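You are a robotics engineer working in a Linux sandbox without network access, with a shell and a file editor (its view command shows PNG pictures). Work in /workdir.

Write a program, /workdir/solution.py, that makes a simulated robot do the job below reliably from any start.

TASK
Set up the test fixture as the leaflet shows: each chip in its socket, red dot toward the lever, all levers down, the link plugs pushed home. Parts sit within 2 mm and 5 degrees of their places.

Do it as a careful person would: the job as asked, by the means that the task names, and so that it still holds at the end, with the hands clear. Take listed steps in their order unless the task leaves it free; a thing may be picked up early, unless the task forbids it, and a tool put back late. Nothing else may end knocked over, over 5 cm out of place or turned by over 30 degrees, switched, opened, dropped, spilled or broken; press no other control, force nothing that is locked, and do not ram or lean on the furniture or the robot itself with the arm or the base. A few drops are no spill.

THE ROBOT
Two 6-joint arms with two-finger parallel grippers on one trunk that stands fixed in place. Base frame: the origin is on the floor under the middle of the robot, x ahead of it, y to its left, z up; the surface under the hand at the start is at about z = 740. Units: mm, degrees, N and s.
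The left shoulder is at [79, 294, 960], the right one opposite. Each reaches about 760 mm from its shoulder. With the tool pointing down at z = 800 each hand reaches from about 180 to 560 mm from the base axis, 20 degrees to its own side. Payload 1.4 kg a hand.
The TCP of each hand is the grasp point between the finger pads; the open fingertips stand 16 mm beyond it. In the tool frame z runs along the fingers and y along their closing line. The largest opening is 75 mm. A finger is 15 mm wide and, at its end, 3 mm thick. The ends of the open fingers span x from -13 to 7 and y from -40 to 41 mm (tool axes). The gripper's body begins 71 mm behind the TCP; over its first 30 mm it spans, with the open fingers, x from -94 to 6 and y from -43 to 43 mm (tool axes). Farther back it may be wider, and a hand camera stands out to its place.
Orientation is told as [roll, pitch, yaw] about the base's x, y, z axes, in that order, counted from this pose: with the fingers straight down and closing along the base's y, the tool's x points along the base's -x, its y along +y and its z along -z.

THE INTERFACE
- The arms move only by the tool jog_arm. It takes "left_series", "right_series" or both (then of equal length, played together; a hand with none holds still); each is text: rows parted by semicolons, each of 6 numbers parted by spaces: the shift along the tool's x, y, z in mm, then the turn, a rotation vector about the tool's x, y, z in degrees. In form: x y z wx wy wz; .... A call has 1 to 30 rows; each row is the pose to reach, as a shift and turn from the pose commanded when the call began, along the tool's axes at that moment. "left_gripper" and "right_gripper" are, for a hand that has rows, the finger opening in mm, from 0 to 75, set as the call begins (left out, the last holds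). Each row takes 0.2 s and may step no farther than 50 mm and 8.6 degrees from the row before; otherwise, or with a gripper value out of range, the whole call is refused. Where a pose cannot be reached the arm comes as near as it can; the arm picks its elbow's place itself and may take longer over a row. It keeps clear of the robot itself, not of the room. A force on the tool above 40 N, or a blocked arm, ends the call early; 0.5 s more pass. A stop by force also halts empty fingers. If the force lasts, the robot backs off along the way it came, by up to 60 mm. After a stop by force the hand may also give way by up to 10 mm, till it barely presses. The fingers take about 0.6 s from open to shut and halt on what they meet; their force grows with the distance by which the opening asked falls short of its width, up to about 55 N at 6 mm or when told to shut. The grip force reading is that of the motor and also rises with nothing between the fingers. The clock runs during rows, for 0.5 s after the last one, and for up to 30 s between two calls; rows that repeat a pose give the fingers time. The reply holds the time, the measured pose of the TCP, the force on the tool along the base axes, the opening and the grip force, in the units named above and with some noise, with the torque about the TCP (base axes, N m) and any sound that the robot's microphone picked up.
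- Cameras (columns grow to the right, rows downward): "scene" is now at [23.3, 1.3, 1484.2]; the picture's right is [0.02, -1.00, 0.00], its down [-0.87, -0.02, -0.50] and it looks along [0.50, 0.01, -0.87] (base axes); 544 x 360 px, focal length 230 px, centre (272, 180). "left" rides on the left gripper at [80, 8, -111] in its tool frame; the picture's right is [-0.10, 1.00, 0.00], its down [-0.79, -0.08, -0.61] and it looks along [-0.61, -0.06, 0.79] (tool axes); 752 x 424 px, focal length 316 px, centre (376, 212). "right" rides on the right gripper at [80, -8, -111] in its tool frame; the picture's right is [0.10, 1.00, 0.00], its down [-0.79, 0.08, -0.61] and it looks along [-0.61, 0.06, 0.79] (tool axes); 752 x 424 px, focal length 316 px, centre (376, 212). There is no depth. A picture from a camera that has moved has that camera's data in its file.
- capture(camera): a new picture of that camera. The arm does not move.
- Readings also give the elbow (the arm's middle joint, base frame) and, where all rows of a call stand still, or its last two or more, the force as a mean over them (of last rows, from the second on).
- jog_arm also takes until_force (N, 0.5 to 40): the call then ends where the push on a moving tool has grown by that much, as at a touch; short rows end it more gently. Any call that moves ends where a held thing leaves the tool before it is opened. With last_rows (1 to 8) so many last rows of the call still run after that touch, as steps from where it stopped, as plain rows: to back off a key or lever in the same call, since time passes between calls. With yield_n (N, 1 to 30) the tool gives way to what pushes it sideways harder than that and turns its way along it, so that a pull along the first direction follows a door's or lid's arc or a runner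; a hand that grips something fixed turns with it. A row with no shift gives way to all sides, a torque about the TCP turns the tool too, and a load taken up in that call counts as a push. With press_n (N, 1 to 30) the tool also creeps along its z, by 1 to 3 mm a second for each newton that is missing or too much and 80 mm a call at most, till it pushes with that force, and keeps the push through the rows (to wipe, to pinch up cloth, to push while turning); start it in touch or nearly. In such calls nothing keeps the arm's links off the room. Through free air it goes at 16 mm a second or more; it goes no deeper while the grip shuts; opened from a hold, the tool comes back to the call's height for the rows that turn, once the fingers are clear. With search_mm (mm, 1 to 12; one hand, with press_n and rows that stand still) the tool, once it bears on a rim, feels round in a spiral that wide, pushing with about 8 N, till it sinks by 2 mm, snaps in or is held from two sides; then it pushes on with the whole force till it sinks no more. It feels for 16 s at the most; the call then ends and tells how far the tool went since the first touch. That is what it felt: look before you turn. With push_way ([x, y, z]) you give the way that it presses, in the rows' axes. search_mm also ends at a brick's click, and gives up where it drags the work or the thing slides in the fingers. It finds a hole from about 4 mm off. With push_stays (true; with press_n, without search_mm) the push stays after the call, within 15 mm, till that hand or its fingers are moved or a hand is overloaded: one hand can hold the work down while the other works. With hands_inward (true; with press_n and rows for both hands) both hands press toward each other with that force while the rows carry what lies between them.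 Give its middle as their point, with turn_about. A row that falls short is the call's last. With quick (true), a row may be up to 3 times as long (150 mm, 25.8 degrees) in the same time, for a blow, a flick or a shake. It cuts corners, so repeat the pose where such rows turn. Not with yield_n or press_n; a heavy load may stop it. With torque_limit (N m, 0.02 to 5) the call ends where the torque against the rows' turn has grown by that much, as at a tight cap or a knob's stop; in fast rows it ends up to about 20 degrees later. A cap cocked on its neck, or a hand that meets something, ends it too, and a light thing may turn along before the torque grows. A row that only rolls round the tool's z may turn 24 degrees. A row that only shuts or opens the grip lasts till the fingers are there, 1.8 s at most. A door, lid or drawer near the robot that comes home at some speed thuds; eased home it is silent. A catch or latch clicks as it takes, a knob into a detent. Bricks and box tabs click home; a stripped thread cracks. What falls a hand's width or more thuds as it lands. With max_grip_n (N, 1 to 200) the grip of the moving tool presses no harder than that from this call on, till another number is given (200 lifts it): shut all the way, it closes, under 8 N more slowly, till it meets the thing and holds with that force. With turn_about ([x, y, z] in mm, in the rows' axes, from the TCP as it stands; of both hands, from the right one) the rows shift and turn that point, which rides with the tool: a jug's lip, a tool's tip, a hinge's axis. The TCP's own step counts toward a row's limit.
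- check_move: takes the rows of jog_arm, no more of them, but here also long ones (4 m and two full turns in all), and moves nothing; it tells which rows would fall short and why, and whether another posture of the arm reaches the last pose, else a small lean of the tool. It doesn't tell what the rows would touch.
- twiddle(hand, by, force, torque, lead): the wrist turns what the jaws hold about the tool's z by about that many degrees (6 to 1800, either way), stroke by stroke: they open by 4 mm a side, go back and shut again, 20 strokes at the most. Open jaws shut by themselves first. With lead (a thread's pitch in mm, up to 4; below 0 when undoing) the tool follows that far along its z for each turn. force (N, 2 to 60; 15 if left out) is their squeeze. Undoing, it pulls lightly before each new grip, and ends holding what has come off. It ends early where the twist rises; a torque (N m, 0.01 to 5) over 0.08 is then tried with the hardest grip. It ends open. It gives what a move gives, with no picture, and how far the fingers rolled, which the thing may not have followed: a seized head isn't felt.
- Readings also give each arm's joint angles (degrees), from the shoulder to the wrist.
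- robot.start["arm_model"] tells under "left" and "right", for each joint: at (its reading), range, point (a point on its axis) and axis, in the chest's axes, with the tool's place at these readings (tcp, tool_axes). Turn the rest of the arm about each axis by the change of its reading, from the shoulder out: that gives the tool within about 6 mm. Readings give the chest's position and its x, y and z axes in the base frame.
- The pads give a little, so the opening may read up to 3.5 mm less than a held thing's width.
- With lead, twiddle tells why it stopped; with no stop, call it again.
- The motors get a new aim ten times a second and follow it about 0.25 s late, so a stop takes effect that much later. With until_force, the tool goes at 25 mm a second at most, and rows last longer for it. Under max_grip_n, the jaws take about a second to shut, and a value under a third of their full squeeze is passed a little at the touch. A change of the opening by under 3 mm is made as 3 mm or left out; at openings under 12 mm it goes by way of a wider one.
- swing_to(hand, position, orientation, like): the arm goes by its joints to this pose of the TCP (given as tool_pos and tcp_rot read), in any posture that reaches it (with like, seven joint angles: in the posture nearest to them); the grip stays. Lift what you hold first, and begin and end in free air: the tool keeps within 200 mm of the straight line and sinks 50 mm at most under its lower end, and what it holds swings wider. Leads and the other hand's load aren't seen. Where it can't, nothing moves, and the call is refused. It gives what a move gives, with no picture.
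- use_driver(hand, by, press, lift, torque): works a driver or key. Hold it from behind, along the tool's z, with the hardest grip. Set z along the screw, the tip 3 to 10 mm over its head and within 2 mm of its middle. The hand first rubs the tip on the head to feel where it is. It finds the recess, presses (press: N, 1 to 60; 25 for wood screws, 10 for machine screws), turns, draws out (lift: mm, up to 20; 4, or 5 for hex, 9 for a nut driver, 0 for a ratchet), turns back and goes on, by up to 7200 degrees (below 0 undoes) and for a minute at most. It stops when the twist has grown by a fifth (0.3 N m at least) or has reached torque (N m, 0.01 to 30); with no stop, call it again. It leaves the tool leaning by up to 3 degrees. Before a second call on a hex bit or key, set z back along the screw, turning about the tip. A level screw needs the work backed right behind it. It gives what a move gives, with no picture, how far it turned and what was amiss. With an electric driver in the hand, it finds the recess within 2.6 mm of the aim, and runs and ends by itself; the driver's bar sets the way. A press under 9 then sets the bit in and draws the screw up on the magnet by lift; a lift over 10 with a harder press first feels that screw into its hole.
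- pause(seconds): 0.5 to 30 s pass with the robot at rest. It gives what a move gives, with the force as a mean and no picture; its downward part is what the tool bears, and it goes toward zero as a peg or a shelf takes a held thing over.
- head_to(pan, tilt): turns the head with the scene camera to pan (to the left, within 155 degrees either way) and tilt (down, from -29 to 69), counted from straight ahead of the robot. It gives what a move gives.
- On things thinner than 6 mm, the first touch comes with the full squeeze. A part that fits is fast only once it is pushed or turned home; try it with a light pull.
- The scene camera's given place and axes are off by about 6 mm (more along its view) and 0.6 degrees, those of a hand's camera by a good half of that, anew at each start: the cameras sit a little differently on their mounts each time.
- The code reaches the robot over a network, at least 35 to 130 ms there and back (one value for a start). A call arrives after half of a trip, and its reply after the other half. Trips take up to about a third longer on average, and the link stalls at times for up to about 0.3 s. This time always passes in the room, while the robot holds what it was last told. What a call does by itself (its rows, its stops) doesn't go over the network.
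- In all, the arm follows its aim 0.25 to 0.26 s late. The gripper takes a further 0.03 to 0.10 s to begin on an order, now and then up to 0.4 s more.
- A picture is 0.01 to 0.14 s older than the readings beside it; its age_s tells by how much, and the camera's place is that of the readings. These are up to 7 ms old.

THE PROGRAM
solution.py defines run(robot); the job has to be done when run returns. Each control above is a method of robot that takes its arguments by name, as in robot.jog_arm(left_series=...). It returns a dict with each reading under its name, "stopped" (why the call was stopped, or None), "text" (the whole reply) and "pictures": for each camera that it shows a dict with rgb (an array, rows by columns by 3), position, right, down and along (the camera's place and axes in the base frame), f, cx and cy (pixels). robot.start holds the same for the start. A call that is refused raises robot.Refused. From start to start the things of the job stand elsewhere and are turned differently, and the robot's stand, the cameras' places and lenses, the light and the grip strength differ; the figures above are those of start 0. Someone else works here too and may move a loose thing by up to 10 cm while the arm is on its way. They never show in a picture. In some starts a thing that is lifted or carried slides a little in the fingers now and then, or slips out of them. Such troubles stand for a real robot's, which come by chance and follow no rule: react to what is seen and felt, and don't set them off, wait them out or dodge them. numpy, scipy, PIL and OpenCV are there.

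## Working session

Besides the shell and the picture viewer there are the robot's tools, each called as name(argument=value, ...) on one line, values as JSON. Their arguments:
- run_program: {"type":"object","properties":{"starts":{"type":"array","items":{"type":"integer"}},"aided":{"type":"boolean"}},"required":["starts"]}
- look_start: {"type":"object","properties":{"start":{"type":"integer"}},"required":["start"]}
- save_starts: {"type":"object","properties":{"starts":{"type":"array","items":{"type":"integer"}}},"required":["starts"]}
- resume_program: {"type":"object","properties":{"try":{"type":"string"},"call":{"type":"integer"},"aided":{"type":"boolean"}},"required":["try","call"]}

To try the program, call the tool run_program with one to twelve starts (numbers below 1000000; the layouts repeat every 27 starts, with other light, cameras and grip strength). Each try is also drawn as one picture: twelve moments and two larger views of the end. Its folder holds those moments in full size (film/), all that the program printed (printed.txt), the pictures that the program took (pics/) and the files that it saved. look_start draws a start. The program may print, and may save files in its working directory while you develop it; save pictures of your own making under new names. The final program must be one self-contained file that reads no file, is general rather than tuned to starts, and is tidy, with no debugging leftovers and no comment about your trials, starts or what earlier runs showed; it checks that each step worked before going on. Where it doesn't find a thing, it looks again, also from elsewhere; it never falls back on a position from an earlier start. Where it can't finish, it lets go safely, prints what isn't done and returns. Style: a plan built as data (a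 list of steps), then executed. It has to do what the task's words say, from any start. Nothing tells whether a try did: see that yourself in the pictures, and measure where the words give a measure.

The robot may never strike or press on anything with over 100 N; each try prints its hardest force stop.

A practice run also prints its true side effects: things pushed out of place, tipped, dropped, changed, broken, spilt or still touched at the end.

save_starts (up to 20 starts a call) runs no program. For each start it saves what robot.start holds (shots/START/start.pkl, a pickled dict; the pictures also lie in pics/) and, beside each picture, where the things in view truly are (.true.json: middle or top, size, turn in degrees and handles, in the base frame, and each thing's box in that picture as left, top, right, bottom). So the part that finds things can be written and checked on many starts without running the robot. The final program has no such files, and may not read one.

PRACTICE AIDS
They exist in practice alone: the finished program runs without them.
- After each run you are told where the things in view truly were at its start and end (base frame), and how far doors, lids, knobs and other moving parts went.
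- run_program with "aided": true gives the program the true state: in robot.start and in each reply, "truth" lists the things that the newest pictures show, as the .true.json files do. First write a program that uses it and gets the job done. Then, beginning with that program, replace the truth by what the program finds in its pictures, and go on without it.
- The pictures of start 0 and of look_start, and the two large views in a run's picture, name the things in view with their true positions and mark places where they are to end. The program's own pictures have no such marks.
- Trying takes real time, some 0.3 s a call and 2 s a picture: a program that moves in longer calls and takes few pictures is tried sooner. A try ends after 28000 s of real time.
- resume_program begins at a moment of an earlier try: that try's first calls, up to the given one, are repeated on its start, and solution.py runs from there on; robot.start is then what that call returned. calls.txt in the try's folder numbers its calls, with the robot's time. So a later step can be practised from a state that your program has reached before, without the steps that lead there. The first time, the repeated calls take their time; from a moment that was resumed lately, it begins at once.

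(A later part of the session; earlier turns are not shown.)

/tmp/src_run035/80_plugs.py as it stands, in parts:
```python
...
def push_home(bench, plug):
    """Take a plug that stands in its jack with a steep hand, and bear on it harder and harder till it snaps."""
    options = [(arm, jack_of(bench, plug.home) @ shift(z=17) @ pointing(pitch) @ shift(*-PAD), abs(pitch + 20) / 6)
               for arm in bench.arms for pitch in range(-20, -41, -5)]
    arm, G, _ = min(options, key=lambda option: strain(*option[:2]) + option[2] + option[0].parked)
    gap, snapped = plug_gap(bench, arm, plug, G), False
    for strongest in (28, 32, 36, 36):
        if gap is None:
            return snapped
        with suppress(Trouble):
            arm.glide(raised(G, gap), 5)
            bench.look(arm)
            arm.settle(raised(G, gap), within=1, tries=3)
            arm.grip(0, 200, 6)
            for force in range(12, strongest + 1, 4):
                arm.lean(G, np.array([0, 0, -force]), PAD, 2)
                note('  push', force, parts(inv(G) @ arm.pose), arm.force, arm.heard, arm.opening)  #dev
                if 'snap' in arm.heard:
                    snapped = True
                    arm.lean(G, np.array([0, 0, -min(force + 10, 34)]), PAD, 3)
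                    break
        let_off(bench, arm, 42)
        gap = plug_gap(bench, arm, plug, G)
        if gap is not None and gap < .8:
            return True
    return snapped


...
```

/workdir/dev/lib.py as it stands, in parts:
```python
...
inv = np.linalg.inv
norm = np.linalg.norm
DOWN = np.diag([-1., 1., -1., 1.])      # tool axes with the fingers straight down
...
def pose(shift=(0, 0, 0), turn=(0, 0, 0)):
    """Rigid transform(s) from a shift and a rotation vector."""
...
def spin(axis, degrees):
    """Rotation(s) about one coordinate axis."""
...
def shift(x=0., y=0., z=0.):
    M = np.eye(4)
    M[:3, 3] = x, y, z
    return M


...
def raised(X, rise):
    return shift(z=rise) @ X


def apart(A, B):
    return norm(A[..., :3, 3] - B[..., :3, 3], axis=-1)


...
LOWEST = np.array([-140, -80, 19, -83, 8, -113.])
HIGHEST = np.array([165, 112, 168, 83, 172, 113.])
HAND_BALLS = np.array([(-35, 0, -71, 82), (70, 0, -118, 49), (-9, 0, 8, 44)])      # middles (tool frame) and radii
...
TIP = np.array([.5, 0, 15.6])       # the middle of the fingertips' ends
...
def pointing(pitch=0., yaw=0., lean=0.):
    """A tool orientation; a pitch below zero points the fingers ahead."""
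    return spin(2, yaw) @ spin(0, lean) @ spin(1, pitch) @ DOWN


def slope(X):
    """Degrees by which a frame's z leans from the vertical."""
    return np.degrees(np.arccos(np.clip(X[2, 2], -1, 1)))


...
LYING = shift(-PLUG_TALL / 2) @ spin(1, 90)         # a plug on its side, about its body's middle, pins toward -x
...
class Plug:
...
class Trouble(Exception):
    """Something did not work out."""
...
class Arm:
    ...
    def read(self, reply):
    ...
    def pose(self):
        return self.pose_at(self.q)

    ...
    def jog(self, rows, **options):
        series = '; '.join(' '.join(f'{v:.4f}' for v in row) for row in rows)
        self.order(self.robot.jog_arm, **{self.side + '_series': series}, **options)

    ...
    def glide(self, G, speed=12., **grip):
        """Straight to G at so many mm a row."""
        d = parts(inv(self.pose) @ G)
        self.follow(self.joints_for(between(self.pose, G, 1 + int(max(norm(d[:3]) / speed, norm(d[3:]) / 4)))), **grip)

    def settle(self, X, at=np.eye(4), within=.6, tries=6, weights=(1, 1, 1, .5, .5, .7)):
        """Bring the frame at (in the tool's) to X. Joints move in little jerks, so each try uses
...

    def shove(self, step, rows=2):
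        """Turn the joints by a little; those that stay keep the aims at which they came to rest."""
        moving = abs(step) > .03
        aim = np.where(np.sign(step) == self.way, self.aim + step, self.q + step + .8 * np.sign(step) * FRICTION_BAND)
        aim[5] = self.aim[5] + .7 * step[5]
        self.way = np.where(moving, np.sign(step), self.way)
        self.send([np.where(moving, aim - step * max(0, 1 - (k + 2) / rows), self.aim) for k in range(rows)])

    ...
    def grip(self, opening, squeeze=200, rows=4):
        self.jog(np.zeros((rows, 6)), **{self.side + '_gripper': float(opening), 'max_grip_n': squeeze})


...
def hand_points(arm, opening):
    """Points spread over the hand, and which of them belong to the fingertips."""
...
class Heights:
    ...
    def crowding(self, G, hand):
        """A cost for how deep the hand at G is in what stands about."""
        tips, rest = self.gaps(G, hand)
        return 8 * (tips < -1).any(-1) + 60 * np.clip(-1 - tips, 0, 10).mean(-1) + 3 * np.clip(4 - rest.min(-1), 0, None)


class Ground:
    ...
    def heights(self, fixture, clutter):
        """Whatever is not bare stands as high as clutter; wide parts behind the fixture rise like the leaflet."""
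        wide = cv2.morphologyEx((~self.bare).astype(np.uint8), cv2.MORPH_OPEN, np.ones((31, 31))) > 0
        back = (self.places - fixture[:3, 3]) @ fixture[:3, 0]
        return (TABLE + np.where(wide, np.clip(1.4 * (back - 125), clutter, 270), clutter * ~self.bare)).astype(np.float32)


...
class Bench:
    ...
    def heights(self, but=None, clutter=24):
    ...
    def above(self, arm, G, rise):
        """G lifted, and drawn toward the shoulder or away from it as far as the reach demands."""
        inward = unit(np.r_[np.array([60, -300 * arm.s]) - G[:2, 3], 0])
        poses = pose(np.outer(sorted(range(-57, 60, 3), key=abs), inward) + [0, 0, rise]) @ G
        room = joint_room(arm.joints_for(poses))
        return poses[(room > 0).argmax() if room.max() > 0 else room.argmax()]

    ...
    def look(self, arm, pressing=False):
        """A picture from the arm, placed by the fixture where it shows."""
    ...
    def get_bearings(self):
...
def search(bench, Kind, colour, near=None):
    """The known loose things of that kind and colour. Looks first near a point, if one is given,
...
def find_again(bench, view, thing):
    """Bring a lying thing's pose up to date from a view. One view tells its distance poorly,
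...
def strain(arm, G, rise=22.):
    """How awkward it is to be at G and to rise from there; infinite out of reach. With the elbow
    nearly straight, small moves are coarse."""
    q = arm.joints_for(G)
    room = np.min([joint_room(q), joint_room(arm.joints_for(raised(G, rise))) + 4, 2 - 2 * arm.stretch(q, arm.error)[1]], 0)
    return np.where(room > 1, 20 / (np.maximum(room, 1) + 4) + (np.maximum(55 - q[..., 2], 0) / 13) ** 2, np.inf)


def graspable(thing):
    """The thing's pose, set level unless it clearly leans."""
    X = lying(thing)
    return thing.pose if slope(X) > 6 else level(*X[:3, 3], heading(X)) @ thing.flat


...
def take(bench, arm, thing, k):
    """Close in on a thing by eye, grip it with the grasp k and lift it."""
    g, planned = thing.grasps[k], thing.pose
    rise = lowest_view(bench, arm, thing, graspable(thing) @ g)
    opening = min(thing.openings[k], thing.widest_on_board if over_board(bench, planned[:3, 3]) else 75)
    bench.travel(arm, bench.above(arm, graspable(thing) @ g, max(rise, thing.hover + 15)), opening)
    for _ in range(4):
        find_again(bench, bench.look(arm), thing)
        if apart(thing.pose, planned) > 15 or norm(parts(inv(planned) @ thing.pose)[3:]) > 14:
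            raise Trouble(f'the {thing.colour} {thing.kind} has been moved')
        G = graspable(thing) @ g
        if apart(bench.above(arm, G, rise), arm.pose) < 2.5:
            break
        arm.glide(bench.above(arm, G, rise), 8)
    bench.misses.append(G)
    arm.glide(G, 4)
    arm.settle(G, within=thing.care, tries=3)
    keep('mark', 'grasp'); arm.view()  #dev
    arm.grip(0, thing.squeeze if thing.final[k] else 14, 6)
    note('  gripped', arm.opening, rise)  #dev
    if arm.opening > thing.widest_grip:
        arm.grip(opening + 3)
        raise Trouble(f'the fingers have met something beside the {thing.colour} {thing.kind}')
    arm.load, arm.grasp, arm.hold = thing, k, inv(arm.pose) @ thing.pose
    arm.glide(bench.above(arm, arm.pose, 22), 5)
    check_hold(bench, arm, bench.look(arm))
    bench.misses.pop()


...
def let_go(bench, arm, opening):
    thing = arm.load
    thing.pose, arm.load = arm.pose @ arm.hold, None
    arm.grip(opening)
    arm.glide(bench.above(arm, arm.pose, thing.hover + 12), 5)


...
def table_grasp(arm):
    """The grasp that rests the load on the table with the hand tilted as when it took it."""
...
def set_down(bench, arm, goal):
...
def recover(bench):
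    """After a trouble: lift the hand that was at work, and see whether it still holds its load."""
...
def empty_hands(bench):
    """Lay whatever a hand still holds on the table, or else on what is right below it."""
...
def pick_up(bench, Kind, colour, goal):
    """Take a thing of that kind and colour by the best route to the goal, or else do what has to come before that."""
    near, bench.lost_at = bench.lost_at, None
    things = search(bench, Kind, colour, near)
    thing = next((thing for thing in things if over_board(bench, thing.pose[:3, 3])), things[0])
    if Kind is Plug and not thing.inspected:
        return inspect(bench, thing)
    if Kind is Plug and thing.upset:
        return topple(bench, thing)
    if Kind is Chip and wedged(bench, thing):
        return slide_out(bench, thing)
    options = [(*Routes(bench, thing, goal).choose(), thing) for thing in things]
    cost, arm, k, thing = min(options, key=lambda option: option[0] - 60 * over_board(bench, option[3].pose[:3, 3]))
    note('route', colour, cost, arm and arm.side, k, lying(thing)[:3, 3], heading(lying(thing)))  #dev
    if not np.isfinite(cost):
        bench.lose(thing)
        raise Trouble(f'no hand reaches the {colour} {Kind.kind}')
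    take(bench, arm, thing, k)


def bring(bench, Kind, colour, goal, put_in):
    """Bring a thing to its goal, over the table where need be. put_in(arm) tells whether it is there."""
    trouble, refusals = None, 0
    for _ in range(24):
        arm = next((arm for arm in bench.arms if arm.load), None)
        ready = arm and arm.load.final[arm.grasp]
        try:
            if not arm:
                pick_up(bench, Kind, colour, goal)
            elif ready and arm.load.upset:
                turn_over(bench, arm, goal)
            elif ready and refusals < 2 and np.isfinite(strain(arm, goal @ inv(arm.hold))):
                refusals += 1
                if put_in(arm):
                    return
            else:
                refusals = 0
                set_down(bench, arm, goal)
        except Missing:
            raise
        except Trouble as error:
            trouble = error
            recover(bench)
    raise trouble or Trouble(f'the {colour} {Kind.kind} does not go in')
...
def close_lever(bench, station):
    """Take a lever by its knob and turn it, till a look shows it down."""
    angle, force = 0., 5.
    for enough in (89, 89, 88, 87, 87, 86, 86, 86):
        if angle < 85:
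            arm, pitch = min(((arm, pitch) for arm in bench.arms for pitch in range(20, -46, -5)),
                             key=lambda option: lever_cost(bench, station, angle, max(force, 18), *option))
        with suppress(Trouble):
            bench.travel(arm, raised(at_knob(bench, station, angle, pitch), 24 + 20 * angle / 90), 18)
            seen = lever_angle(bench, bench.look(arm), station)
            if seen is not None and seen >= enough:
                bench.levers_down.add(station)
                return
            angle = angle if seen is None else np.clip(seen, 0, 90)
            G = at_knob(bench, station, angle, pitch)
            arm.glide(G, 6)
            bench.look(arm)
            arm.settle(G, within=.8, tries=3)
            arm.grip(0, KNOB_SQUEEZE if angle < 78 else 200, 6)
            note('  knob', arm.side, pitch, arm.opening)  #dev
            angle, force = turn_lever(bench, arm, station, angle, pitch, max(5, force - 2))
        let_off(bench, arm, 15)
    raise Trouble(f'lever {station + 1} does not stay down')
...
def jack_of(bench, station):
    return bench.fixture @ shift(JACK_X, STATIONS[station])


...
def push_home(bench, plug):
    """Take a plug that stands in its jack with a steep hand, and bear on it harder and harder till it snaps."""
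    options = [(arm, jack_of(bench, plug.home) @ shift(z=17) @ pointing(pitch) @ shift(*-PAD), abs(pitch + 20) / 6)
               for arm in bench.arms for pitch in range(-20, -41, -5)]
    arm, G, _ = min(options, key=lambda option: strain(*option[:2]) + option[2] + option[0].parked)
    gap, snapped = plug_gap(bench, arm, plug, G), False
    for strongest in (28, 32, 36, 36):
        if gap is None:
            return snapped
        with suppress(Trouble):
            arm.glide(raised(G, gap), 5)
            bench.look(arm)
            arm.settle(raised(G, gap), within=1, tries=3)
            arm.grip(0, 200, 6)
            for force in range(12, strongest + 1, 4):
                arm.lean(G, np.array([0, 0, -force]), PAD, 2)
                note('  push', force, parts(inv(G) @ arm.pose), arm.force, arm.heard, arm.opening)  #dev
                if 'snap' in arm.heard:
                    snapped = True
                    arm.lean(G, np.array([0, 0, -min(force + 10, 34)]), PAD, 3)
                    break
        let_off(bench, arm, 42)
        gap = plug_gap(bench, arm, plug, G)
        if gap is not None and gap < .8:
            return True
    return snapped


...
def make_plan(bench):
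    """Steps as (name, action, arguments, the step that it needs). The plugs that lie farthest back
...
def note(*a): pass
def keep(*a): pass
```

```bash
cd /workdir && python3 - <<'E'
p='src/60_handling.py'; s=open(p).read()
s=s.replace('''    arm.glide(G, 4)
    arm.settle(G, within=thing.care, tries=3)
    keep('mark', 'grasp'); arm.view()  #dev
''','''    arm.glide(G, 4)
    arm.arrive(G, thing.care)
    keep('mark', 'grasp'); arm.view()  #dev
''')
s=s.replace('''    near, bench.lost_at = bench.lost_at, None
    things = search(bench, Kind, colour, near)
''','''    things, bench.lost_at = search(bench, Kind, colour, bench.lost_at), None
''')
s=s.replace('''        except Missing:
            raise
''','''        except Missing:
            bench.lost_at = None
            raise
''')
open(p,'w').write(s)
p='src/40_arm.py'; s=open(p).read()
s=s.replace('''    def shove(self, step, rows=2):''','''    def arrive(self, G, within):
        """Settle at the grasp G. A hand that is held up on the way must not grip: it would slide off and spring down."""
        note('  arriving', G[:3, 3] - self.pose[:3, 3])  #dev
        if apart(self.pose, G) < 12:
            self.settle(G, within=within, tries=3)
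        if apart(self.pose, G) > 6.5:
            raise Trouble(f'the {self.side} hand has met something on its way to a grasp')

    def shove(self, step, rows=2):''')
open(p,'w').write(s)
p='src/20_kinematics.py'; s=open(p).read()
s=s.replace("HIGHEST = np.array([165, 112, 168, 83, 172, 113.])","HIGHEST = np.array([74, 112, 168, 83, 172, 113.])       # the first keeps the arm off the robot's middle")
open(p,'w').write(s)
p='src/75_levers.py'; s=open(p).read()
s=s.replace("arm.settle(G, within=.8, tries=3)","arm.arrive(G, .8)")
open(p,'w').write(s)
p='src/80_plugs.py'; s=open(p).read()
s=s.replace("arm.settle(raised(G, gap), within=1, tries=3)","arm.arrive(raised(G, gap), 1)")
open(p,'w').write(s)
E
grep -n "def apart" -A3 src/10_geometry.py; grep -n "settle(" src/*.py; python3 - <<'E'
import glob,re,numpy as np
for key in ('knob',' push 12'):
  rows=[]
  for f in sorted(glob.glob('/workdir/runs/0[23]*_start*/out.txt')):
    if f.split('/')[3][:3] not in ('026','028','029','031','032','034'): continue
    L=open(f).read().splitlines()
    for i,l in enumerate(L):
        if key in l:
            p=[x for x in L[max(0,i-2):i] if 'settled' in x]
            if p:
                v=[float(x) for x in re.findall(r'-?\d+\.?\d*',p[-1].split('[')[2])]
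                rows.append((np.linalg.norm(v[:3]),f.split('/')[3],p[-1],l[:80]))
  rows.sort(key=lambda r:-r[0])
  print(key,len(rows),np.percentile([r[0] for r in rows],[50,90,99]))
  for r in rows[:5]: print('%.1f'%r[0],*r[1:])
E
cat > exp/e1.py <<'E'
def true_z(b, c):
    for t in b.robot.truth or []:
        if t['name'] == c + ' link plug': return t['centre'][2], t['tilt']
    return 0, 0
def hanging(b, arm, c):
    view = b.look(arm); return true_z(b, c)[0] > 753, view
def shake_off(b, arm, c, low, method):
    if method == 'pitch':
        arm.glide(raised(low, -3), 4)
        for a in (-18, 0):
            arm.glide(raised(low @ shift(*TIP) @ spin(1, a * SIGN) @ shift(*-TIP), -4), 4)
    elif method == 'drag':
        arm.glide(raised(low, -2), 4)
        arm.grip(70); arm.grip(37)
    elif method == 'shake':
        arm.glide(raised(low, 8), 4)
        up = arm.pose[2, :3] * 40
        arm.jog(np.array([np.r_[up * k, 0, 0, 0] for k in (1, 0, 1, 0, 0, 0)]))
    arm.glide(b.above(arm, low, 28), 5)
SIGN = np.sign((inv(DOWN) @ pointing(-20))[0, 2]) * -1
def run(robot):
    b = Bench(robot); b.get_bearings(); keep('fixture', b.fixture)
    name, _, (k, c), _ = [s for s in make_plan(b) if 'plug' in s[0]][-1]
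    for attempt in range(6):
        try:
            arm = next((arm for arm in b.arms if arm.load), None)
            if not arm: pick_up(b, Plug, c, jack_of(b, k)); continue
            set_down(b, arm, jack_of(b, k)); break
        except Trouble as t: recover(b)
    slopes = np.array([slope(LYING @ g @ DOWN) for g in Plug.grasps]); stats = {}; methods = ['pitch', 'drag', 'shake']
    for rep in range(36):
        pitch, press = (22, 30, 36)[rep % 3], (-1.5, 2.)[rep // 3 % 2]
        try:
            thing = search(b, Plug, c, b.lost_at)[0]; b.lost_at = None
            poses = graspable(thing) @ thing.grasps; H = b.heights(thing)
            ok = np.flatnonzero((Plug.openings == 38) & (abs(slopes - pitch) < .5))
            cost, arm, g = min(((strain(a, poses[g]) + H.crowding(poses[g], hand_points(a, 38)) + 2 * a.parked + Plug.grasp_costs[g], a, g) for a in b.arms for g in ok), key=lambda o: o[0])
            if cost > 40: note('skip', pitch, cost); continue
            place = graspable(thing)
            take(b, arm, thing, g); width = arm.opening
            low = place @ table_grasp(arm)
            arm.glide(raised(low, 4), 6); arm.glide(raised(low, press), 2)
            let_go(b, arm, arm.opening + 12); thing.pose = place
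            hang, view = hanging(b, arm, c); res = 'HANG' if hang else 'ok'
            note('RESULT', pitch, press, width, res, true_z(b, c))
            stats.setdefault((pitch, press), []).append(int(hang))
            if hang:
                methods = methods[1:] + methods[:1]
                for m in methods * 2:
                    shake_off(b, arm, c, low, m); hang, view = hanging(b, arm, c); note('FREE', m, not hang); print(m, not hang, end='; ')
                    if not hang: break
                if hang: print('stuck'); break
            find_again(b, view, thing)
        except Missing: break
        except Trouble as t:
            recover(b); empty_hands(b)
    print({k: f'{sum(v)}/{len(v)}' for k, v in stats.items()})
E
python3 build.py exp/e1.py; python3 - <<'E'
import sys; sys.path.insert(0,'/workdir/dev')
from lib import *
print(pointing(-20)[:3,:3]); print((DOWN@spin(1,20))[:3,:3]); print(np.sign((inv(DOWN) @ pointing(-20))[0, 2]) * -1)
slopes = np.array([slope(LYING @ g @ DOWN) for g in Plug.grasps]); print([int(((Plug.openings == 38) & (abs(slopes - p) < .5)).sum()) for p in (22,30,36)])
E
```

```text
63:def apart(A, B):
64-    return norm(A[..., :3, 3] - B[..., :3, 3], axis=-1)
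65-
66-
src/40_arm.py:207:    def settle(self, X, at=np.eye(4), within=.6, tries=6, weights=(1, 1, 1, .5, .5, .7)):
src/40_arm.py:227:            self.settle(G, within=within, tries=3)
src/70_chips.py:40:            arm.settle(over, arm.hold, .45, 4, (.6, 1, .3, .2, .25, .7))
knob 343 [0.74759615 1.65958325 2.63607528]
4.4 032_start149 [327]   settled 3 [ 2.38 -1.48  3.42 -0.31 -0.39  0.13] [328]   knob left -15 6.3
3.1 029_start109 [537]   settled 3 [-0.86 -0.02 -2.97  0.14 -0.18 -0.13] [538]   knob left -15 6.1
2.8 032_start151 [470]   settled 3 [ 1.35 -0.45  2.38 -0.35 -0.25  0.05] [471]   knob left -25 6.5
2.7 028_start90 [439]   settled 3 [ 0.41  1.35  2.31  0.12 -0.14  0.12] [440]   knob right -25 6.2
2.5 026_start87 [511]   settled 3 [ 1.92  0.04  1.66 -0.2  -0.29 -0.09] [512]   knob left -15 6.1
 push 12 208 [0.90878337 2.5093346  4.36576662]
16.7 034_start163 [608]   settled 3 [ -0.22   3.61 -16.29   1.33   0.08   0.2 ] [610]   push 12 [-10.14   3.   -13.26   0.09  -1.29  -0.4 ] [ 0.8  1.3 19.3] sna
4.5 026_start107 [744]   settled 3 [ 2.25 -1.18  3.73  0.02 -1.09 -0.  ] [746]   push 12 [ 7.58 -0.64  4.05  0.17  1.26  0.24] [ 1.  -0.8 12.8] snap 29.4
4.5 026_start82 [801]   settled 3 [ 1.18 -0.11  4.29 -0.27 -0.18  0.2 ] [803]   push 12 [ 7.3   0.06  3.93 -0.04  1.09  0.46] [-3.6  2.3 11.7] snap 29.2
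3.2 029_start97 [553]   settled 3 [-1.32 -1.35 -2.63 -0.33  0.38  0.15] [555]   push 12 [ 0.39 -0.24 -0.15  0.07  0.17  0.1 ] [ 0.2  1.4 13.8] snap 29.2
3.2 029_start95 [802]   settled 3 [ 1.67  0.12  2.76  0.12 -0.51 -0.38] [804]   push 12 [ 5.5   1.19  3.27 -0.04  0.96 -0.41] [ 0.5 -0.1 11.1] snap 29.3
built 2103 lines
[[-0.94  0.    0.34]
 [ 0.    1.    0.  ]
 [-0.34  0.   -0.94]]
[[-0.94  0.   -0.34]
 [ 0.    1.    0.  ]
 [ 0.34  0.   -0.94]]
1.0
[6, 6, 6]
```

```bash
cd /workdir && awk -F'[][]' '$2>=590 && $2<=625' runs/034_start163/out.txt | cut -c1-170; cat dev/show.py | head -30
```

```text
[591] sight left 1.0 93 [-0.04 -0.03  0.03  0.12 -0.1   0.1 ] 1.38
[591]   hold 0.74 37 [-0.52  0.01  0.01 -0.01 -0.01 -0.13] 29.0 pad [-3.81 -0.01 15.57] 59.67
[594] sight left 0.86 135 [-1.09 -0.95  0.98 -0.12 -0.25 -0.06] 1.43
[594]   hold 0.98 49 [ 0.   -0.07 -0.03  0.02  0.01 -0.11] 29.0 pad [-3.79  0.07 15.58] 59.68
[596] sight left 0.84 46 [-0.54  1.88  0.9  -0.31 -0.3   0.15] 1.45
[596]   hold 0.98 41 [ 0.01  0.02 -0.02 -0.   -0.   -0.02] 29.0 pad [-3.77 -0.02 15.59] 59.67
[596]   hover [1.81 1.61 1.41 0.44 0.07 0.09]
[597]   rubbed [-0.49  0.26 -8.21 -0.32  0.31  0.21] [ 7.9 -1.4 -1.6]
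[599]   relaxed [ 1.69  0.48 -9.21 -0.49 -0.3   0.35] [0.3 0.7 0.4]
[603] sight left 0.99 270 [-1.4  -5.    2.66  0.16  0.05  0.5 ] 1.45
[603]   gap 0.81 39 [-0.07  0.42  5.95 -0.44 -0.21  0.07] True
[605] sight left 0.99 257 [ 0.52  0.54 -0.84  0.08  0.06 -0.12] 1.37
[608]   settled 3 [ -0.22   3.61 -16.29   1.33   0.08   0.2 ]
[610]   push 12 [-10.14   3.   -13.26   0.09  -1.29  -0.4 ] [ 0.8  1.3 19.3] snap 0.0
[616] sight left 0.99 244 [-1.08  2.77  0.6  -0.21 -0.15 -0.32] 1.35
[616]   gap 0.81 42 [ 0.07  0.11 -0.25 -0.1   0.19  0.04] True
[616] STEP blue plug home in jack D
[620] sight right 0.98 106 [ 1.3  -2.48 -0.71  0.09 -0.39  0.17] 1.28
[620] Plug blue 0.8 53 [ 637.04 -192.11  746.49] -67.12
[622] sight right 0.93 229 [ 2.51 -0.48 -0.51  0.04 -0.34  0.12] 1.09
[622] Plug blue 0.83 57 [ 638.23 -191.44  745.65] -65.46
[625] sight right 0.0 0 [-0.  0.  0.  0.  0.  0.] 1.31
[625] Plug blue 0.89 62 [ 639.21 -193.56  745.44] -65.62
import sys; sys.path.insert(0,'/workdir/dev')
from viz import *
run=sys.argv[1]; ns=[int(a) for a in sys.argv[2].split(',')]
s=float(sys.argv[3]) if len(sys.argv)>3 else 2
w,h=(int(a) for a in sys.argv[4].split('x')) if len(sys.argv)>4 else (240,170)
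V=[v for v in views(run,ns if len(ns)!=2 else range(ns[0],ns[1]+1)) if v.side!='scene']
ims=[draw(v,s=s,crop=(carry(v.tool,[(0,0,18)])[0],w,h) if w<700 else None) for v in V]
mont(ims,'v/a.png',max(1,int(1500//(w*s))),labels=[f'{v.n} {v.side[0]}' for v in V])
```

```bash
cd /workdir && python3 dev/show.py 034_start163 603,605,616 1.6 310x260
```

```text
(no output)
```

View /workdir/v/a.png

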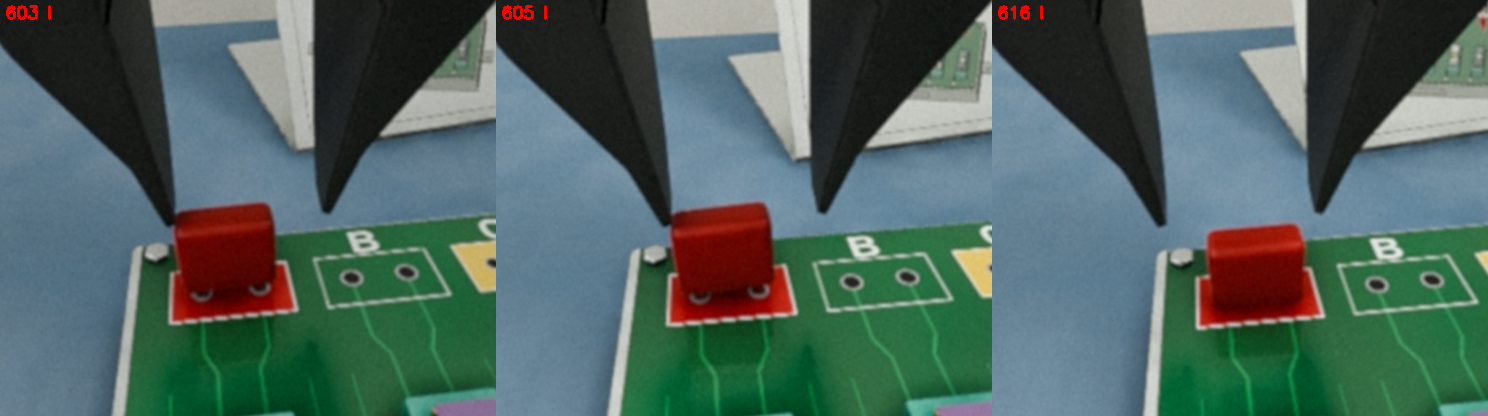

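```bash
cd /workdir && python3 - <<'E'
p='src/80_plugs.py'; s=open(p).read()
s=s.replace('''            arm.glide(raised(G, gap), 5)
            bench.look(arm)
''','''            arm.glide(bench.above(arm, G, gap + 24), 5)
            arm.glide(raised(G, gap), 5)
            bench.look(arm)
''')
open(p,'w').write(s)
E
python3 build.py exp/e1.py
```

```text
built 2104 lines
```

run_program(starts=[312,309,311,314,315,324], aided=true)

```text
start 312: the program ran to its end; ended at 941 s after 654 calls; force stops 0; side effects: none; picture: runs/039_start312/film.png
truly, at the start (base frame, mm): white chip middle [601.0, 167.0, 755.0], turned -106.0 degrees; purple chip middle [537.0, 235.0, 755.0], turned 74.0 degrees; grey chip middle [588.0, 121.0, 755.0], turned -106.0 degrees; purple chip middle [511.0, 143.0, 755.0], turned -106.0 degrees; white chip middle [524.0, 189.0, 755.0], turned 74.0 degrees; grey chip middle [614.0, 213.0, 755.0], turned -106.0 degrees; red link plug middle [397.0, -337.0, 746.0], turned -63.0 degrees; yellow link plug middle [678.0, -332.0, 746.0], turned -113.0 degrees; blue link plug middle [734.0, -424.0, 746.0], turned -10.0 degrees; white link plug middle [616.0, -299.0, 746.0], turned 163.0 degrees; plug holder middle [490.0, -400.0, 751.0], turned -90.0 degrees; socket six lever middle [454.0, -231.0, 801.0], turned to 0.0 degrees (shut 90.0, open 0.0); socket five lever middle [454.0, -181.0, 801.0], turned to 0.0 degrees (shut 90.0, open 0.0); socket four lever middle [454.0, -131.0, 801.0], turned to 0.0 degrees (shut 90.0, open 0.0); chip rest middle [563.0, 178.0, 748.0], turned -106.0 degrees
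truly, at the end (base frame, mm): white chip middle [601.0, 167.0, 755.0], turned -106.0 degrees; purple chip middle [537.0, 235.0, 755.0], turned 74.0 degrees; grey chip middle [588.0, 121.0, 755.0], turned -106.0 degrees; purple chip middle [511.0, 143.0, 755.0], turned -106.0 degrees; white chip middle [524.0, 189.0, 755.0], turned 74.0 degrees; grey chip middle [614.0, 213.0, 755.0], turned -106.0 degrees; red link plug middle [330.0, -248.0, 746.0], turned -46.0 degrees; yellow link plug middle [678.0, -332.0, 746.0], turned -113.0 degrees; blue link plug middle [734.0, -424.0, 746.0], turned -10.0 degrees; white link plug middle [616.0, -299.0, 746.0], turned 163.0 degrees; socket six lever middle [454.0, -231.0, 801.0], turned to 0.0 degrees (shut 90.0, open 0.0); socket five lever middle [454.0, -181.0, 801.0], turned to 0.0 degrees (shut 90.0, open 0.0); socket four lever middle [454.0, -131.0, 801.0], turned to 0.0 degrees (shut 90.0, open 0.0); socket three lever middle [454.0, -81.0, 801.0], turned to 0.0 degrees (shut 90.0, open 0.0); plug holder middle [490.0, -400.0, 751.0], turned -90.0 degrees; socket two lever middle [454.0, -31.0, 801.0], turned to 0.0 degrees (shut 90.0, open 0.0)
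truly, parts that move: socket six lever turns from 90 (shut) to 0 (open) degrees: 0 at the start, 0 to 0 on the way, 0 at the end; socket five lever turns from 90 (shut) to 0 (open) degrees: 0 at the start, 0 to 0 on the way, 0 at the end; socket four lever turns from 90 (shut) to 0 (open) degrees: 0 at the start, 0 to 0 on the way, 0 at the end; socket three lever turns from 90 (shut) to 0 (open) degrees: 0 at the start, 0 to 0 on the way, 0 at the end; socket two lever turns from 90 (shut) to 0 (open) degrees: 0 at the start, 0 to 0 on the way, 0 at the end; socket one lever turns from 90 (shut) to 0 (open) degrees: 0 at the start, 0 to 0 on the way, 0 at the end
{(22, -1.5): '0/6', (30, -1.5): '0/6', (36, -1.5): '0/6', (22, 2.0): '0/6', (30, 2.0): '0/6', (36, 2.0): '0/6'}

start 309: the program ran to its end; ended at 858 s after 626 calls; force stops 0; side effects: none; picture: runs/039_start309/film.png
truly, at the start (base frame, mm): white chip middle [582.0, 294.0, 755.0], turned -104.0 degrees; purple chip middle [516.0, 360.0, 755.0], turned 76.0 degrees; grey chip middle [570.0, 247.0, 755.0], turned -104.0 degrees; purple chip middle [492.0, 267.0, 755.0], turned -104.0 degrees; white chip middle [504.0, 313.0, 755.0], turned 76.0 degrees; grey chip middle [593.0, 340.0, 755.0], turned -104.0 degrees; yellow link plug middle [343.0, -328.0, 746.0], turned 123.0 degrees; blue link plug middle [320.0, -91.0, 746.0], turned -137.0 degrees; white link plug middle [661.0, -177.0, 746.0], turned -68.0 degrees; socket five lever middle [454.0, -81.0, 801.0], turned to 0.0 degrees (shut 90.0, open 0.0); socket four lever middle [454.0, -31.0, 801.0], turned to 0.0 degrees (shut 90.0, open 0.0); socket six lever middle [454.0, -131.0, 801.0], turned to 0.0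 degrees (shut 90.0, open 0.0); socket three lever middle [454.0, 19.0, 801.0], turned to 0.0 degrees (shut 90.0, open 0.0); socket two lever middle [454.0, 69.0, 801.0], turned to 0.0 degrees (shut 90.0, open 0.0); socket one lever middle [454.0, 119.0, 801.0], turned to 0.0 degrees (shut 90.0, open 0.0); plug holder middle [490.0, -300.0, 751.0], turned -90.0 degrees
truly, at the end (base frame, mm): white chip middle [582.0, 294.0, 755.0], turned -104.0 degrees; purple chip middle [516.0, 360.0, 755.0], turned 76.0 degrees; grey chip middle [570.0, 247.0, 755.0], turned -104.0 degrees; purple chip middle [492.0, 267.0, 755.0], turned -104.0 degrees; white chip middle [504.0, 313.0, 755.0], turned 76.0 degrees; grey chip middle [593.0, 340.0, 755.0], turned -104.0 degrees; red link plug middle [662.0, -341.0, 746.0], turned 169.0 degrees; yellow link plug middle [343.0, -328.0, 746.0], turned 123.0 degrees; blue link plug middle [339.0, -253.0, 746.0], turned -146.0 degrees; white link plug middle [661.0, -177.0, 746.0], turned -68.0 degrees; socket six lever middle [454.0, -131.0, 801.0], turned to 0.0 degrees (shut 90.0, open 0.0); plug holder middle [490.0, -300.0, 751.0], turned -90.0 degrees; socket five lever middle [454.0, -81.0, 801.0], turned to 0.0 degrees (shut 90.0, open 0.0); socket four lever middle [454.0, -31.0, 801.0], turned to 0.0 degrees (shut 90.0, open 0.0); socket three lever middle [454.0, 19.0, 801.0], turned to 0.0 degrees (shut 90.0, open 0.0); socket two lever middle [454.0, 69.0, 801.0], turned to 0.0 degrees (shut 90.0, open 0.0)
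truly, parts that move: socket five lever turns from 90 (shut) to 0 (open) degrees: 0 at the start, 0 to 0 on the way, 0 at the end; socket four lever turns from 90 (shut) to 0 (open) degrees: 0 at the start, 0 to 0 on the way, 0 at the end; socket six lever turns from 90 (shut) to 0 (open) degrees: 0 at the start, 0 to 0 on the way, 0 at the end; socket three lever turns from 90 (shut) to 0 (open) degrees: 0 at the start, 0 to 0 on the way, 0 at the end; socket two lever turns from 90 (shut) to 0 (open) degrees: 0 at the start, 0 to 0 on the way, 0 at the end; socket one lever turns from 90 (shut) to 0 (open) degrees: 0 at the start, 0 to 0 on the way, 0 at the end
{(22, -1.5): '0/6', (30, -1.5): '0/6', (36, -1.5): '0/6', (22, 2.0): '0/6', (30, 2.0): '0/6', (36, 2.0): '0/6'}

start 311: the program ran to its end; ended at 272 s after 152 calls; force stops 0; side effects: tb link white is still touched; picture: runs/039_start311/film.png
truly, at the start (base frame, mm): white chip middle [500.0, 262.0, 755.0], turned -82.0 degrees; purple chip middle [414.0, 298.0, 755.0], turned 98.0 degrees; grey chip middle [507.0, 214.0, 755.0], turned -82.0 degrees; purple chip middle [427.0, 203.0, 755.0], turned -82.0 degrees; white chip middle [421.0, 251.0, 755.0], turned 98.0 degrees; grey chip middle [493.0, 309.0, 755.0], turned -82.0 degrees; red link plug middle [668.0, -227.0, 746.0], turned -48.0 degrees; yellow link plug middle [373.0, -130.0, 746.0], turned 121.0 degrees; blue link plug middle [358.0, -226.0, 746.0], turned -144.0 degrees; white link plug middle [324.0, -312.0, 746.0], turned 56.0 degrees; socket five lever middle [454.0, -81.0, 801.0], turned to 0.0 degrees (shut 90.0, open 0.0); socket four lever middle [454.0, -31.0, 801.0], turned to 0.0 degrees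 (shut 90.0, open 0.0); socket six lever middle [454.0, -131.0, 801.0], turned to 0.0 degrees (shut 90.0, open 0.0); socket three lever middle [454.0, 19.0, 801.0], turned to 0.0 degrees (shut 90.0, open 0.0); socket two lever middle [454.0, 69.0, 801.0], turned to 0.0 degrees (shut 90.0, open 0.0); socket one lever middle [454.0, 119.0, 801.0], turned to 0.0 degrees (shut 90.0, open 0.0)
truly, at the end (base frame, mm): white chip middle [500.0, 262.0, 755.0], turned -82.0 degrees; purple chip middle [414.0, 298.0, 755.0], turned 98.0 degrees; grey chip middle [507.0, 214.0, 755.0], turned -82.0 degrees; purple chip middle [427.0, 203.0, 755.0], turned -82.0 degrees; white chip middle [421.0, 251.0, 755.0], turned 98.0 degrees; grey chip middle [493.0, 309.0, 755.0], turned -82.0 degrees; red link plug middle [668.0, -227.0, 746.0], turned -48.0 degrees; yellow link plug middle [373.0, -130.0, 746.0], turned 121.0 degrees; blue link plug middle [358.0, -226.0, 746.0], turned -144.0 degrees; white link plug middle [349.0, -366.0, 776.0], turned 0.0 degrees; plug holder middle [490.0, -300.0, 751.0], turned -90.0 degrees; socket six lever middle [454.0, -131.0, 801.0], turned to 0.0 degrees (shut 90.0, open 0.0); socket five lever middle [454.0, -81.0, 801.0], turned to 0.0 degrees (shut 90.0, open 0.0); chip rest middle [460.0, 256.0, 748.0], turned -82.0 degrees; socket four lever middle [454.0, -31.0, 801.0], turned to 0.0 degrees (shut 90.0, open 0.0); socket one lever middle [454.0, 119.0, 801.0], turned to 0.0 degrees (shut 90.0, open 0.0)
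truly, parts that move: socket five lever turns from 90 (shut) to 0 (open) degrees: 0 at the start, 0 to 0 on the way, 0 at the end; socket four lever turns from 90 (shut) to 0 (open) degrees: 0 at the start, 0 to 0 on the way, 0 at the end; socket six lever turns from 90 (shut) to 0 (open) degrees: 0 at the start, 0 to 0 on the way, 0 at the end; socket three lever turns from 90 (shut) to 0 (open) degrees: 0 at the start, 0 to 0 on the way, 0 at the end; socket two lever turns from 90 (shut) to 0 (open) degrees: 0 at the start, 0 to 0 on the way, 0 at the end; socket one lever turns from 90 (shut) to 0 (open) degrees: 0 at the start, 0 to 0 on the way, 0 at the end
drag False; shake False; pitch False; drag False; shake False; pitch False; stuck
{(30, -1.5): '0/1', (36, -1.5): '0/1', (22, -1.5): '1/1'}

start 314: the program ran to its end; ended at 842 s after 576 calls; force stops 0; side effects: none; picture: runs/039_start314/film.png
truly, at the start (base frame, mm): white chip middle [570.0, 200.0, 755.0], turned -77.0 degrees; purple chip middle [481.0, 229.0, 755.0], turned 103.0 degrees; grey chip middle [581.0, 153.0, 755.0], turned -77.0 degrees; purple chip middle [503.0, 135.0, 755.0], turned -77.0 degrees; white chip middle [492.0, 182.0, 755.0], turned 103.0 degrees; grey chip middle [559.0, 247.0, 755.0], turned -77.0 degrees; red link plug middle [660.0, -246.0, 746.0], turned -15.0 degrees; yellow link plug middle [330.0, -292.0, 746.0], turned -108.0 degrees; blue link plug middle [653.0, -330.0, 746.0], turned 20.0 degrees; white link plug middle [643.0, -131.0, 746.0], turned -38.0 degrees; socket four lever middle [454.0, -131.0, 801.0], turned to 0.0 degrees (shut 90.0, open 0.0); socket three lever middle [454.0, -81.0, 801.0], turned to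 0.0 degrees (shut 90.0, open 0.0); socket five lever middle [454.0, -181.0, 801.0], turned to 0.0 degrees (shut 90.0, open 0.0); socket two lever middle [454.0, -31.0, 801.0], turned to 0.0 degrees (shut 90.0, open 0.0); socket one lever middle [454.0, 19.0, 801.0], turned to 0.0 degrees (shut 90.0, open 0.0); plug holder middle [490.0, -400.0, 751.0], turned -90.0 degrees
truly, at the end (base frame, mm): white chip middle [570.0, 200.0, 755.0], turned -77.0 degrees; purple chip middle [481.0, 229.0, 755.0], turned 103.0 degrees; grey chip middle [581.0, 153.0, 755.0], turned -77.0 degrees; purple chip middle [503.0, 135.0, 755.0], turned -77.0 degrees; white chip middle [492.0, 182.0, 755.0], turned 103.0 degrees; grey chip middle [559.0, 247.0, 755.0], turned -77.0 degrees; red link plug middle [660.0, -246.0, 746.0], turned -15.0 degrees; yellow link plug middle [318.0, -331.0, 746.0], turned -125.0 degrees; blue link plug middle [653.0, -330.0, 746.0], turned 20.0 degrees; white link plug middle [643.0, -131.0, 746.0], turned -38.0 degrees; socket six lever middle [454.0, -231.0, 801.0], turned to 0.0 degrees (shut 90.0, open 0.0); plug holder middle [490.0, -400.0, 751.0], turned -90.0 degrees; socket five lever middle [454.0, -181.0, 801.0], turned to 0.0 degrees (shut 90.0, open 0.0); socket four lever middle [454.0, -131.0, 801.0], turned to 0.0 degrees (shut 90.0, open 0.0); socket three lever middle [454.0, -81.0, 801.0], turned to 0.0 degrees (shut 90.0, open 0.0); socket two lever middle [454.0, -31.0, 801.0], turned to 0.0 degrees (shut 90.0, open 0.0)
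truly, parts that move: socket four lever turns from 90 (shut) to 0 (open) degrees: 0 at the start, 0 to 0 on the way, 0 at the end; socket three lever turns from 90 (shut) to 0 (open) degrees: 0 at the start, 0 to 0 on the way, 0 at the end; socket five lever turns from 90 (shut) to 0 (open) degrees: 0 at the start, 0 to 0 on the way, 0 at the end; socket two lever turns from 90 (shut) to 0 (open) degrees: 0 at the start, 0 to 0 on the way, 0 at the end; socket one lever turns from 90 (shut) to 0 (open) degrees: 0 at the start, 0 to 0 on the way, 0 at the end; socket six lever turns from 90 (shut) to 0 (open) degrees: 0 at the start, 0 to 0 on the way, 0 at the end
{(22, -1.5): '0/6', (30, -1.5): '0/6', (36, -1.5): '0/6', (22, 2.0): '0/6', (30, 2.0): '0/4', (36, 2.0): '0/6'}

start 315: the program ran to its end; ended at 958 s after 625 calls; force stops 0; side effects: none; picture: runs/039_start315/film.png
truly, at the start (base frame, mm): white chip middle [630.0, 332.0, 755.0], turned -81.0 degrees; purple chip middle [544.0, 368.0, 755.0], turned 99.0 degrees; grey chip middle [637.0, 285.0, 755.0], turned -81.0 degrees; purple chip middle [558.0, 273.0, 755.0], turned -81.0 degrees; white chip middle [551.0, 320.0, 755.0], turned 99.0 degrees; grey chip middle [623.0, 380.0, 755.0], turned -81.0 degrees; red link plug middle [653.0, -295.0, 746.0], turned 13.0 degrees; yellow link plug middle [631.0, -7.0, 746.0], turned -36.0 degrees; blue link plug middle [331.0, -78.0, 746.0], turned -143.0 degrees; white link plug middle [438.0, -156.0, 746.0], turned -105.0 degrees; socket six lever middle [454.0, -81.0, 801.0], turned to 0.0 degrees (shut 90.0, open 0.0); socket five lever middle [454.0, -31.0, 801.0], turned to 0.0 degrees (shut 90.0, open 0.0);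 socket one lever middle [454.0, 169.0, 801.0], turned to 0.0 degrees (shut 90.0, open 0.0); socket four lever middle [454.0, 19.0, 801.0], turned to 0.0 degrees (shut 90.0, open 0.0); socket two lever middle [454.0, 119.0, 801.0], turned to 0.0 degrees (shut 90.0, open 0.0); socket three lever middle [454.0, 69.0, 801.0], turned to 0.0 degrees (shut 90.0, open 0.0)
truly, at the end (base frame, mm): white chip middle [630.0, 332.0, 755.0], turned -81.0 degrees; purple chip middle [544.0, 368.0, 755.0], turned 99.0 degrees; grey chip middle [637.0, 285.0, 755.0], turned -81.0 degrees; purple chip middle [558.0, 273.0, 755.0], turned -81.0 degrees; white chip middle [551.0, 320.0, 755.0], turned 99.0 degrees; grey chip middle [623.0, 380.0, 755.0], turned -81.0 degrees; red link plug middle [653.0, -295.0, 746.0], turned 13.0 degrees; yellow link plug middle [631.0, -7.0, 746.0], turned -36.0 degrees; blue link plug middle [359.0, 328.0, 746.0], turned -20.0 degrees; white link plug middle [438.0, -156.0, 746.0], turned -105.0 degrees; socket two lever middle [454.0, 119.0, 801.0], turned to 0.0 degrees (shut 90.0, open 0.0); chip rest middle [590.0, 326.0, 748.0], turned -81.0 degrees; socket three lever middle [454.0, 69.0, 801.0], turned to 0.0 degrees (shut 90.0, open 0.0); socket four lever middle [454.0, 19.0, 801.0], turned to 0.0 degrees (shut 90.0, open 0.0); plug holder middle [490.0, -250.0, 751.0], turned -90.0 degrees; socket five lever middle [454.0, -31.0, 801.0], turned to 0.0 degrees (shut 90.0, open 0.0)
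truly, parts that move: socket six lever turns from 90 (shut) to 0 (open) degrees: 0 at the start, 0 to 0 on the way, 0 at the end; socket five lever turns from 90 (shut) to 0 (open) degrees: 0 at the start, 0 to 0 on the way, 0 at the end; socket one lever turns from 90 (shut) to 0 (open) degrees: 0 at the start, 0 to 0 on the way, 0 at the end; socket four lever turns from 90 (shut) to 0 (open) degrees: 0 at the start, 0 to 0 on the way, 0 at the end; socket two lever turns from 90 (shut) to 0 (open) degrees: 0 at the start, 0 to 0 on the way, 0 at the end; socket three lever turns from 90 (shut) to 0 (open) degrees: 0 at the start, 0 to 0 on the way, 0 at the end
{(22, -1.5): '0/6', (30, -1.5): '0/6', (36, -1.5): '0/5', (22, 2.0): '0/6', (30, 2.0): '0/6', (36, 2.0): '0/6'}

start 324: the program ran to its end; ended at 868 s after 647 calls; force stops 0; side effects: none; picture: runs/039_start324/film.png
truly, at the start (base frame, mm): white chip middle [497.0, 237.0, 755.0], turned -101.0 degrees; purple chip middle [428.0, 300.0, 755.0], turned 79.0 degrees; grey chip middle [488.0, 190.0, 755.0], turned -101.0 degrees; purple chip middle [409.0, 206.0, 755.0], turned -101.0 degrees; white chip middle [419.0, 253.0, 755.0], turned 79.0 degrees; grey chip middle [507.0, 285.0, 755.0], turned -101.0 degrees; red link plug middle [368.0, -70.0, 746.0], turned -13.0 degrees; yellow link plug middle [343.0, -196.0, 746.0], turned -134.0 degrees; white link plug middle [572.0, -446.0, 746.0], turned 28.0 degrees; socket four lever middle [454.0, -82.0, 801.0], turned to 0.0 degrees (shut 90.0, open 0.0); socket five lever middle [454.0, -131.0, 801.0], turned to 0.0 degrees (shut 90.0, open 0.0); socket three lever middle [454.0, -31.0, 801.0], turned to 0.0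 degrees (shut 90.0, open 0.0); socket two lever middle [454.0, 19.0, 801.0], turned to 0.0 degrees (shut 90.0, open 0.0); socket one lever middle [454.0, 69.0, 801.0], turned to 0.0 degrees (shut 90.0, open 0.0); chip rest middle [458.0, 245.0, 748.0], turned -101.0 degrees; plug holder middle [490.0, -350.0, 751.0], turned -90.0 degrees
truly, at the end (base frame, mm): white chip middle [497.0, 237.0, 755.0], turned -101.0 degrees; purple chip middle [428.0, 300.0, 755.0], turned 79.0 degrees; grey chip middle [488.0, 190.0, 755.0], turned -101.0 degrees; purple chip middle [409.0, 206.0, 755.0], turned -101.0 degrees; white chip middle [419.0, 253.0, 755.0], turned 79.0 degrees; grey chip middle [507.0, 285.0, 755.0], turned -101.0 degrees; red link plug middle [368.0, -70.0, 746.0], turned -13.0 degrees; yellow link plug middle [313.0, -280.0, 746.0], turned -65.0 degrees; blue link plug middle [555.0, -257.0, 746.0], turned -84.0 degrees; white link plug middle [572.0, -446.0, 746.0], turned 28.0 degrees; socket six lever middle [454.0, -181.0, 801.0], turned to 0.0 degrees (shut 90.0, open 0.0); plug holder middle [490.0, -350.0, 751.0], turned -90.0 degrees; socket five lever middle [454.0, -131.0, 801.0], turned to 0.0 degrees (shut 90.0, open 0.0); socket four lever middle [454.0, -82.0, 801.0], turned to 0.0 degrees (shut 90.0, open 0.0); socket three lever middle [454.0, -31.0, 801.0], turned to 0.0 degrees (shut 90.0, open 0.0); socket two lever middle [454.0, 19.0, 801.0], turned to 0.0 degrees (shut 90.0, open 0.0)
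truly, parts that move: socket four lever turns from 90 (shut) to 0 (open) degrees: 0 at the start, 0 to 0 on the way, 0 at the end; socket five lever turns from 90 (shut) to 0 (open) degrees: 0 at the start, 0 to 0 on the way, 0 at the end; socket three lever turns from 90 (shut) to 0 (open) degrees: 0 at the start, 0 to 0 on the way, 0 at the end; socket two lever turns from 90 (shut) to 0 (open) degrees: 0 at the start, 0 to 0 on the way, 0 at the end; socket one lever turns from 90 (shut) to 0 (open) degrees: 0 at the start, 0 to 0 on the way, 0 at the end; socket six lever turns from 90 (shut) to 0 (open) degrees: 0 at the start, 0 to 0 on the way, 0 at the end
{(22, -1.5): '0/6', (30, -1.5): '0/6', (36, -1.5): '0/6', (22, 2.0): '0/6', (30, 2.0): '0/6', (36, 2.0): '0/6'}
```

```bash
cd /workdir; grep -B16 "HANG" runs/039_start311/out.txt | cut -c1-160; python3 - <<'E'
import glob,re,numpy as np
from collections import defaultdict
D=defaultdict(list); A=[]
for f in sorted(glob.glob('/workdir/runs/039_start*/out.txt')):
    L=open(f).read().splitlines()
    for i,l in enumerate(L):
        if 'arriving' in l: A.append([float(x) for x in re.findall(r'-?\d+\.?\d*',l.split('[')[2])])
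        if 'RESULT' in l:
            w=l.split(); h=[x for x in L[i-6:i] if ' hold ' in x]
            pad=[float(x) for x in re.findall(r'-?\d+\.?\d*',h[-1].split('pad')[1])] if h else [0]*4
            D[int(w[2])].append([float(w[4])]+pad)
for k,v in D.items():
    v=np.array(v); print(k,len(v)); print(np.percentile(v,[0,10,50,90,100],axis=0).round(1))
A=np.array(A); print('arriving',np.percentile(np.linalg.norm(A,axis=1),[50,90,99,100]).round(1), np.percentile(A[:,2],[0,10,50,90,100]))
E
grep -h TROUBLE runs/039_start*/out.txt | cut -d' ' -f2- | sort | uniq -c
```

```text
[105]   again 0.22 17 [-0.34 -2.64 -2.84 -3.71  2.27 -0.74] [ 355.74 -377.93  743.66] True
[105] TROUBLE the white plug is not where it was
[109] sight right 0.99 244 [-0.29 -0.31  0.4  -0.17  0.02  0.14] 1.07
[109] Plug yellow 0.88 61 [ 388.88 -122.5   745.15] 30.54
[109] Plug blue 0.82 56 [ 361.02 -216.29  745.84] 125.92
[109] Plug white 0.84 64 [ 357.6  -378.24  744.83] -88.06
[111] sight right 0.79 268 [ 0.36 -0.12 -0.13 -0.12  0.18 -0.14] 0.95
[111]   again 0.88 67 [ 0.95 -0.01 -0.3  -0.05 -0.03 -0.01] [ 357.62 -379.18  746.2 ] True
[113] sight right 0.82 249 [-0.51  0.2  -0.12  0.05 -0.07 -0.11] 0.9
[113]   again 0.85 63 [ 0.36  0.43 -0.3  -0.06 -0.03 -0.18] [ 358.07 -379.53  746.2 ] True
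[114]   arriving [ 2.11 -0.19  0.42]
[115]   settled 1 [ 0.63 -0.37  0.83 -0.39  0.16  0.14]
[117]   gripped 26.9 16
[119] sight right 0.82 259 [ 0.27 -0.98 -0.62 -0.03  0.17 -0.18] 0.93
[119]   hold 0.84 26 [-2.83  1.31  0.57  0.55  1.71 -4.83] 26.9 pad [-1.98  0.17 13.33] 86.47
[124] sight right 0.78 253 [-0.04 -1.11  0.32  0.02 -0.05  0.14] 0.92
[124] RESULT 22 -1.5 26.9 HANG (775.0, 84)
22 61
[[25.3 -5.8 -3.1 11.8 82.9]
 [25.4 -4.9 -1.8 12.9 84.5]
 [27.1 -3.5  0.4 13.4 87.2]
 [28.5 -2.6  1.8 14.2 90.1]
 [28.9 -2.   2.8 15.  90.7]]
30 59
[[25.1 -6.7 -2.9 10.9 84.6]
 [25.2 -5.7 -1.8 12.8 89.5]
 [25.4 -4.8  0.6 13.  90.3]
 [25.6 -3.6  1.6 13.3 91.1]
 [29.1 -0.6  2.7 15.6 97.9]]
36 60
[[25.1 -7.1 -4.4 11.1 88.6]
 [25.1 -6.  -1.6 12.3 89.8]
 [25.3 -5.4  0.4 13.  90.5]
 [25.4 -4.3  1.3 13.3 98.6]
 [27.7 -2.3  4.1 14.5 99.3]]
arriving [1.3 2.5 3.4 3.8] [-1.83  -0.59   0.405  1.3    2.3  ]
      2 TROUBLE the blue plug is not where it was
      2 TROUBLE the white plug has been moved
      2 TROUBLE the white plug is not where it was
      3 TROUBLE the yellow plug is not where it was
```

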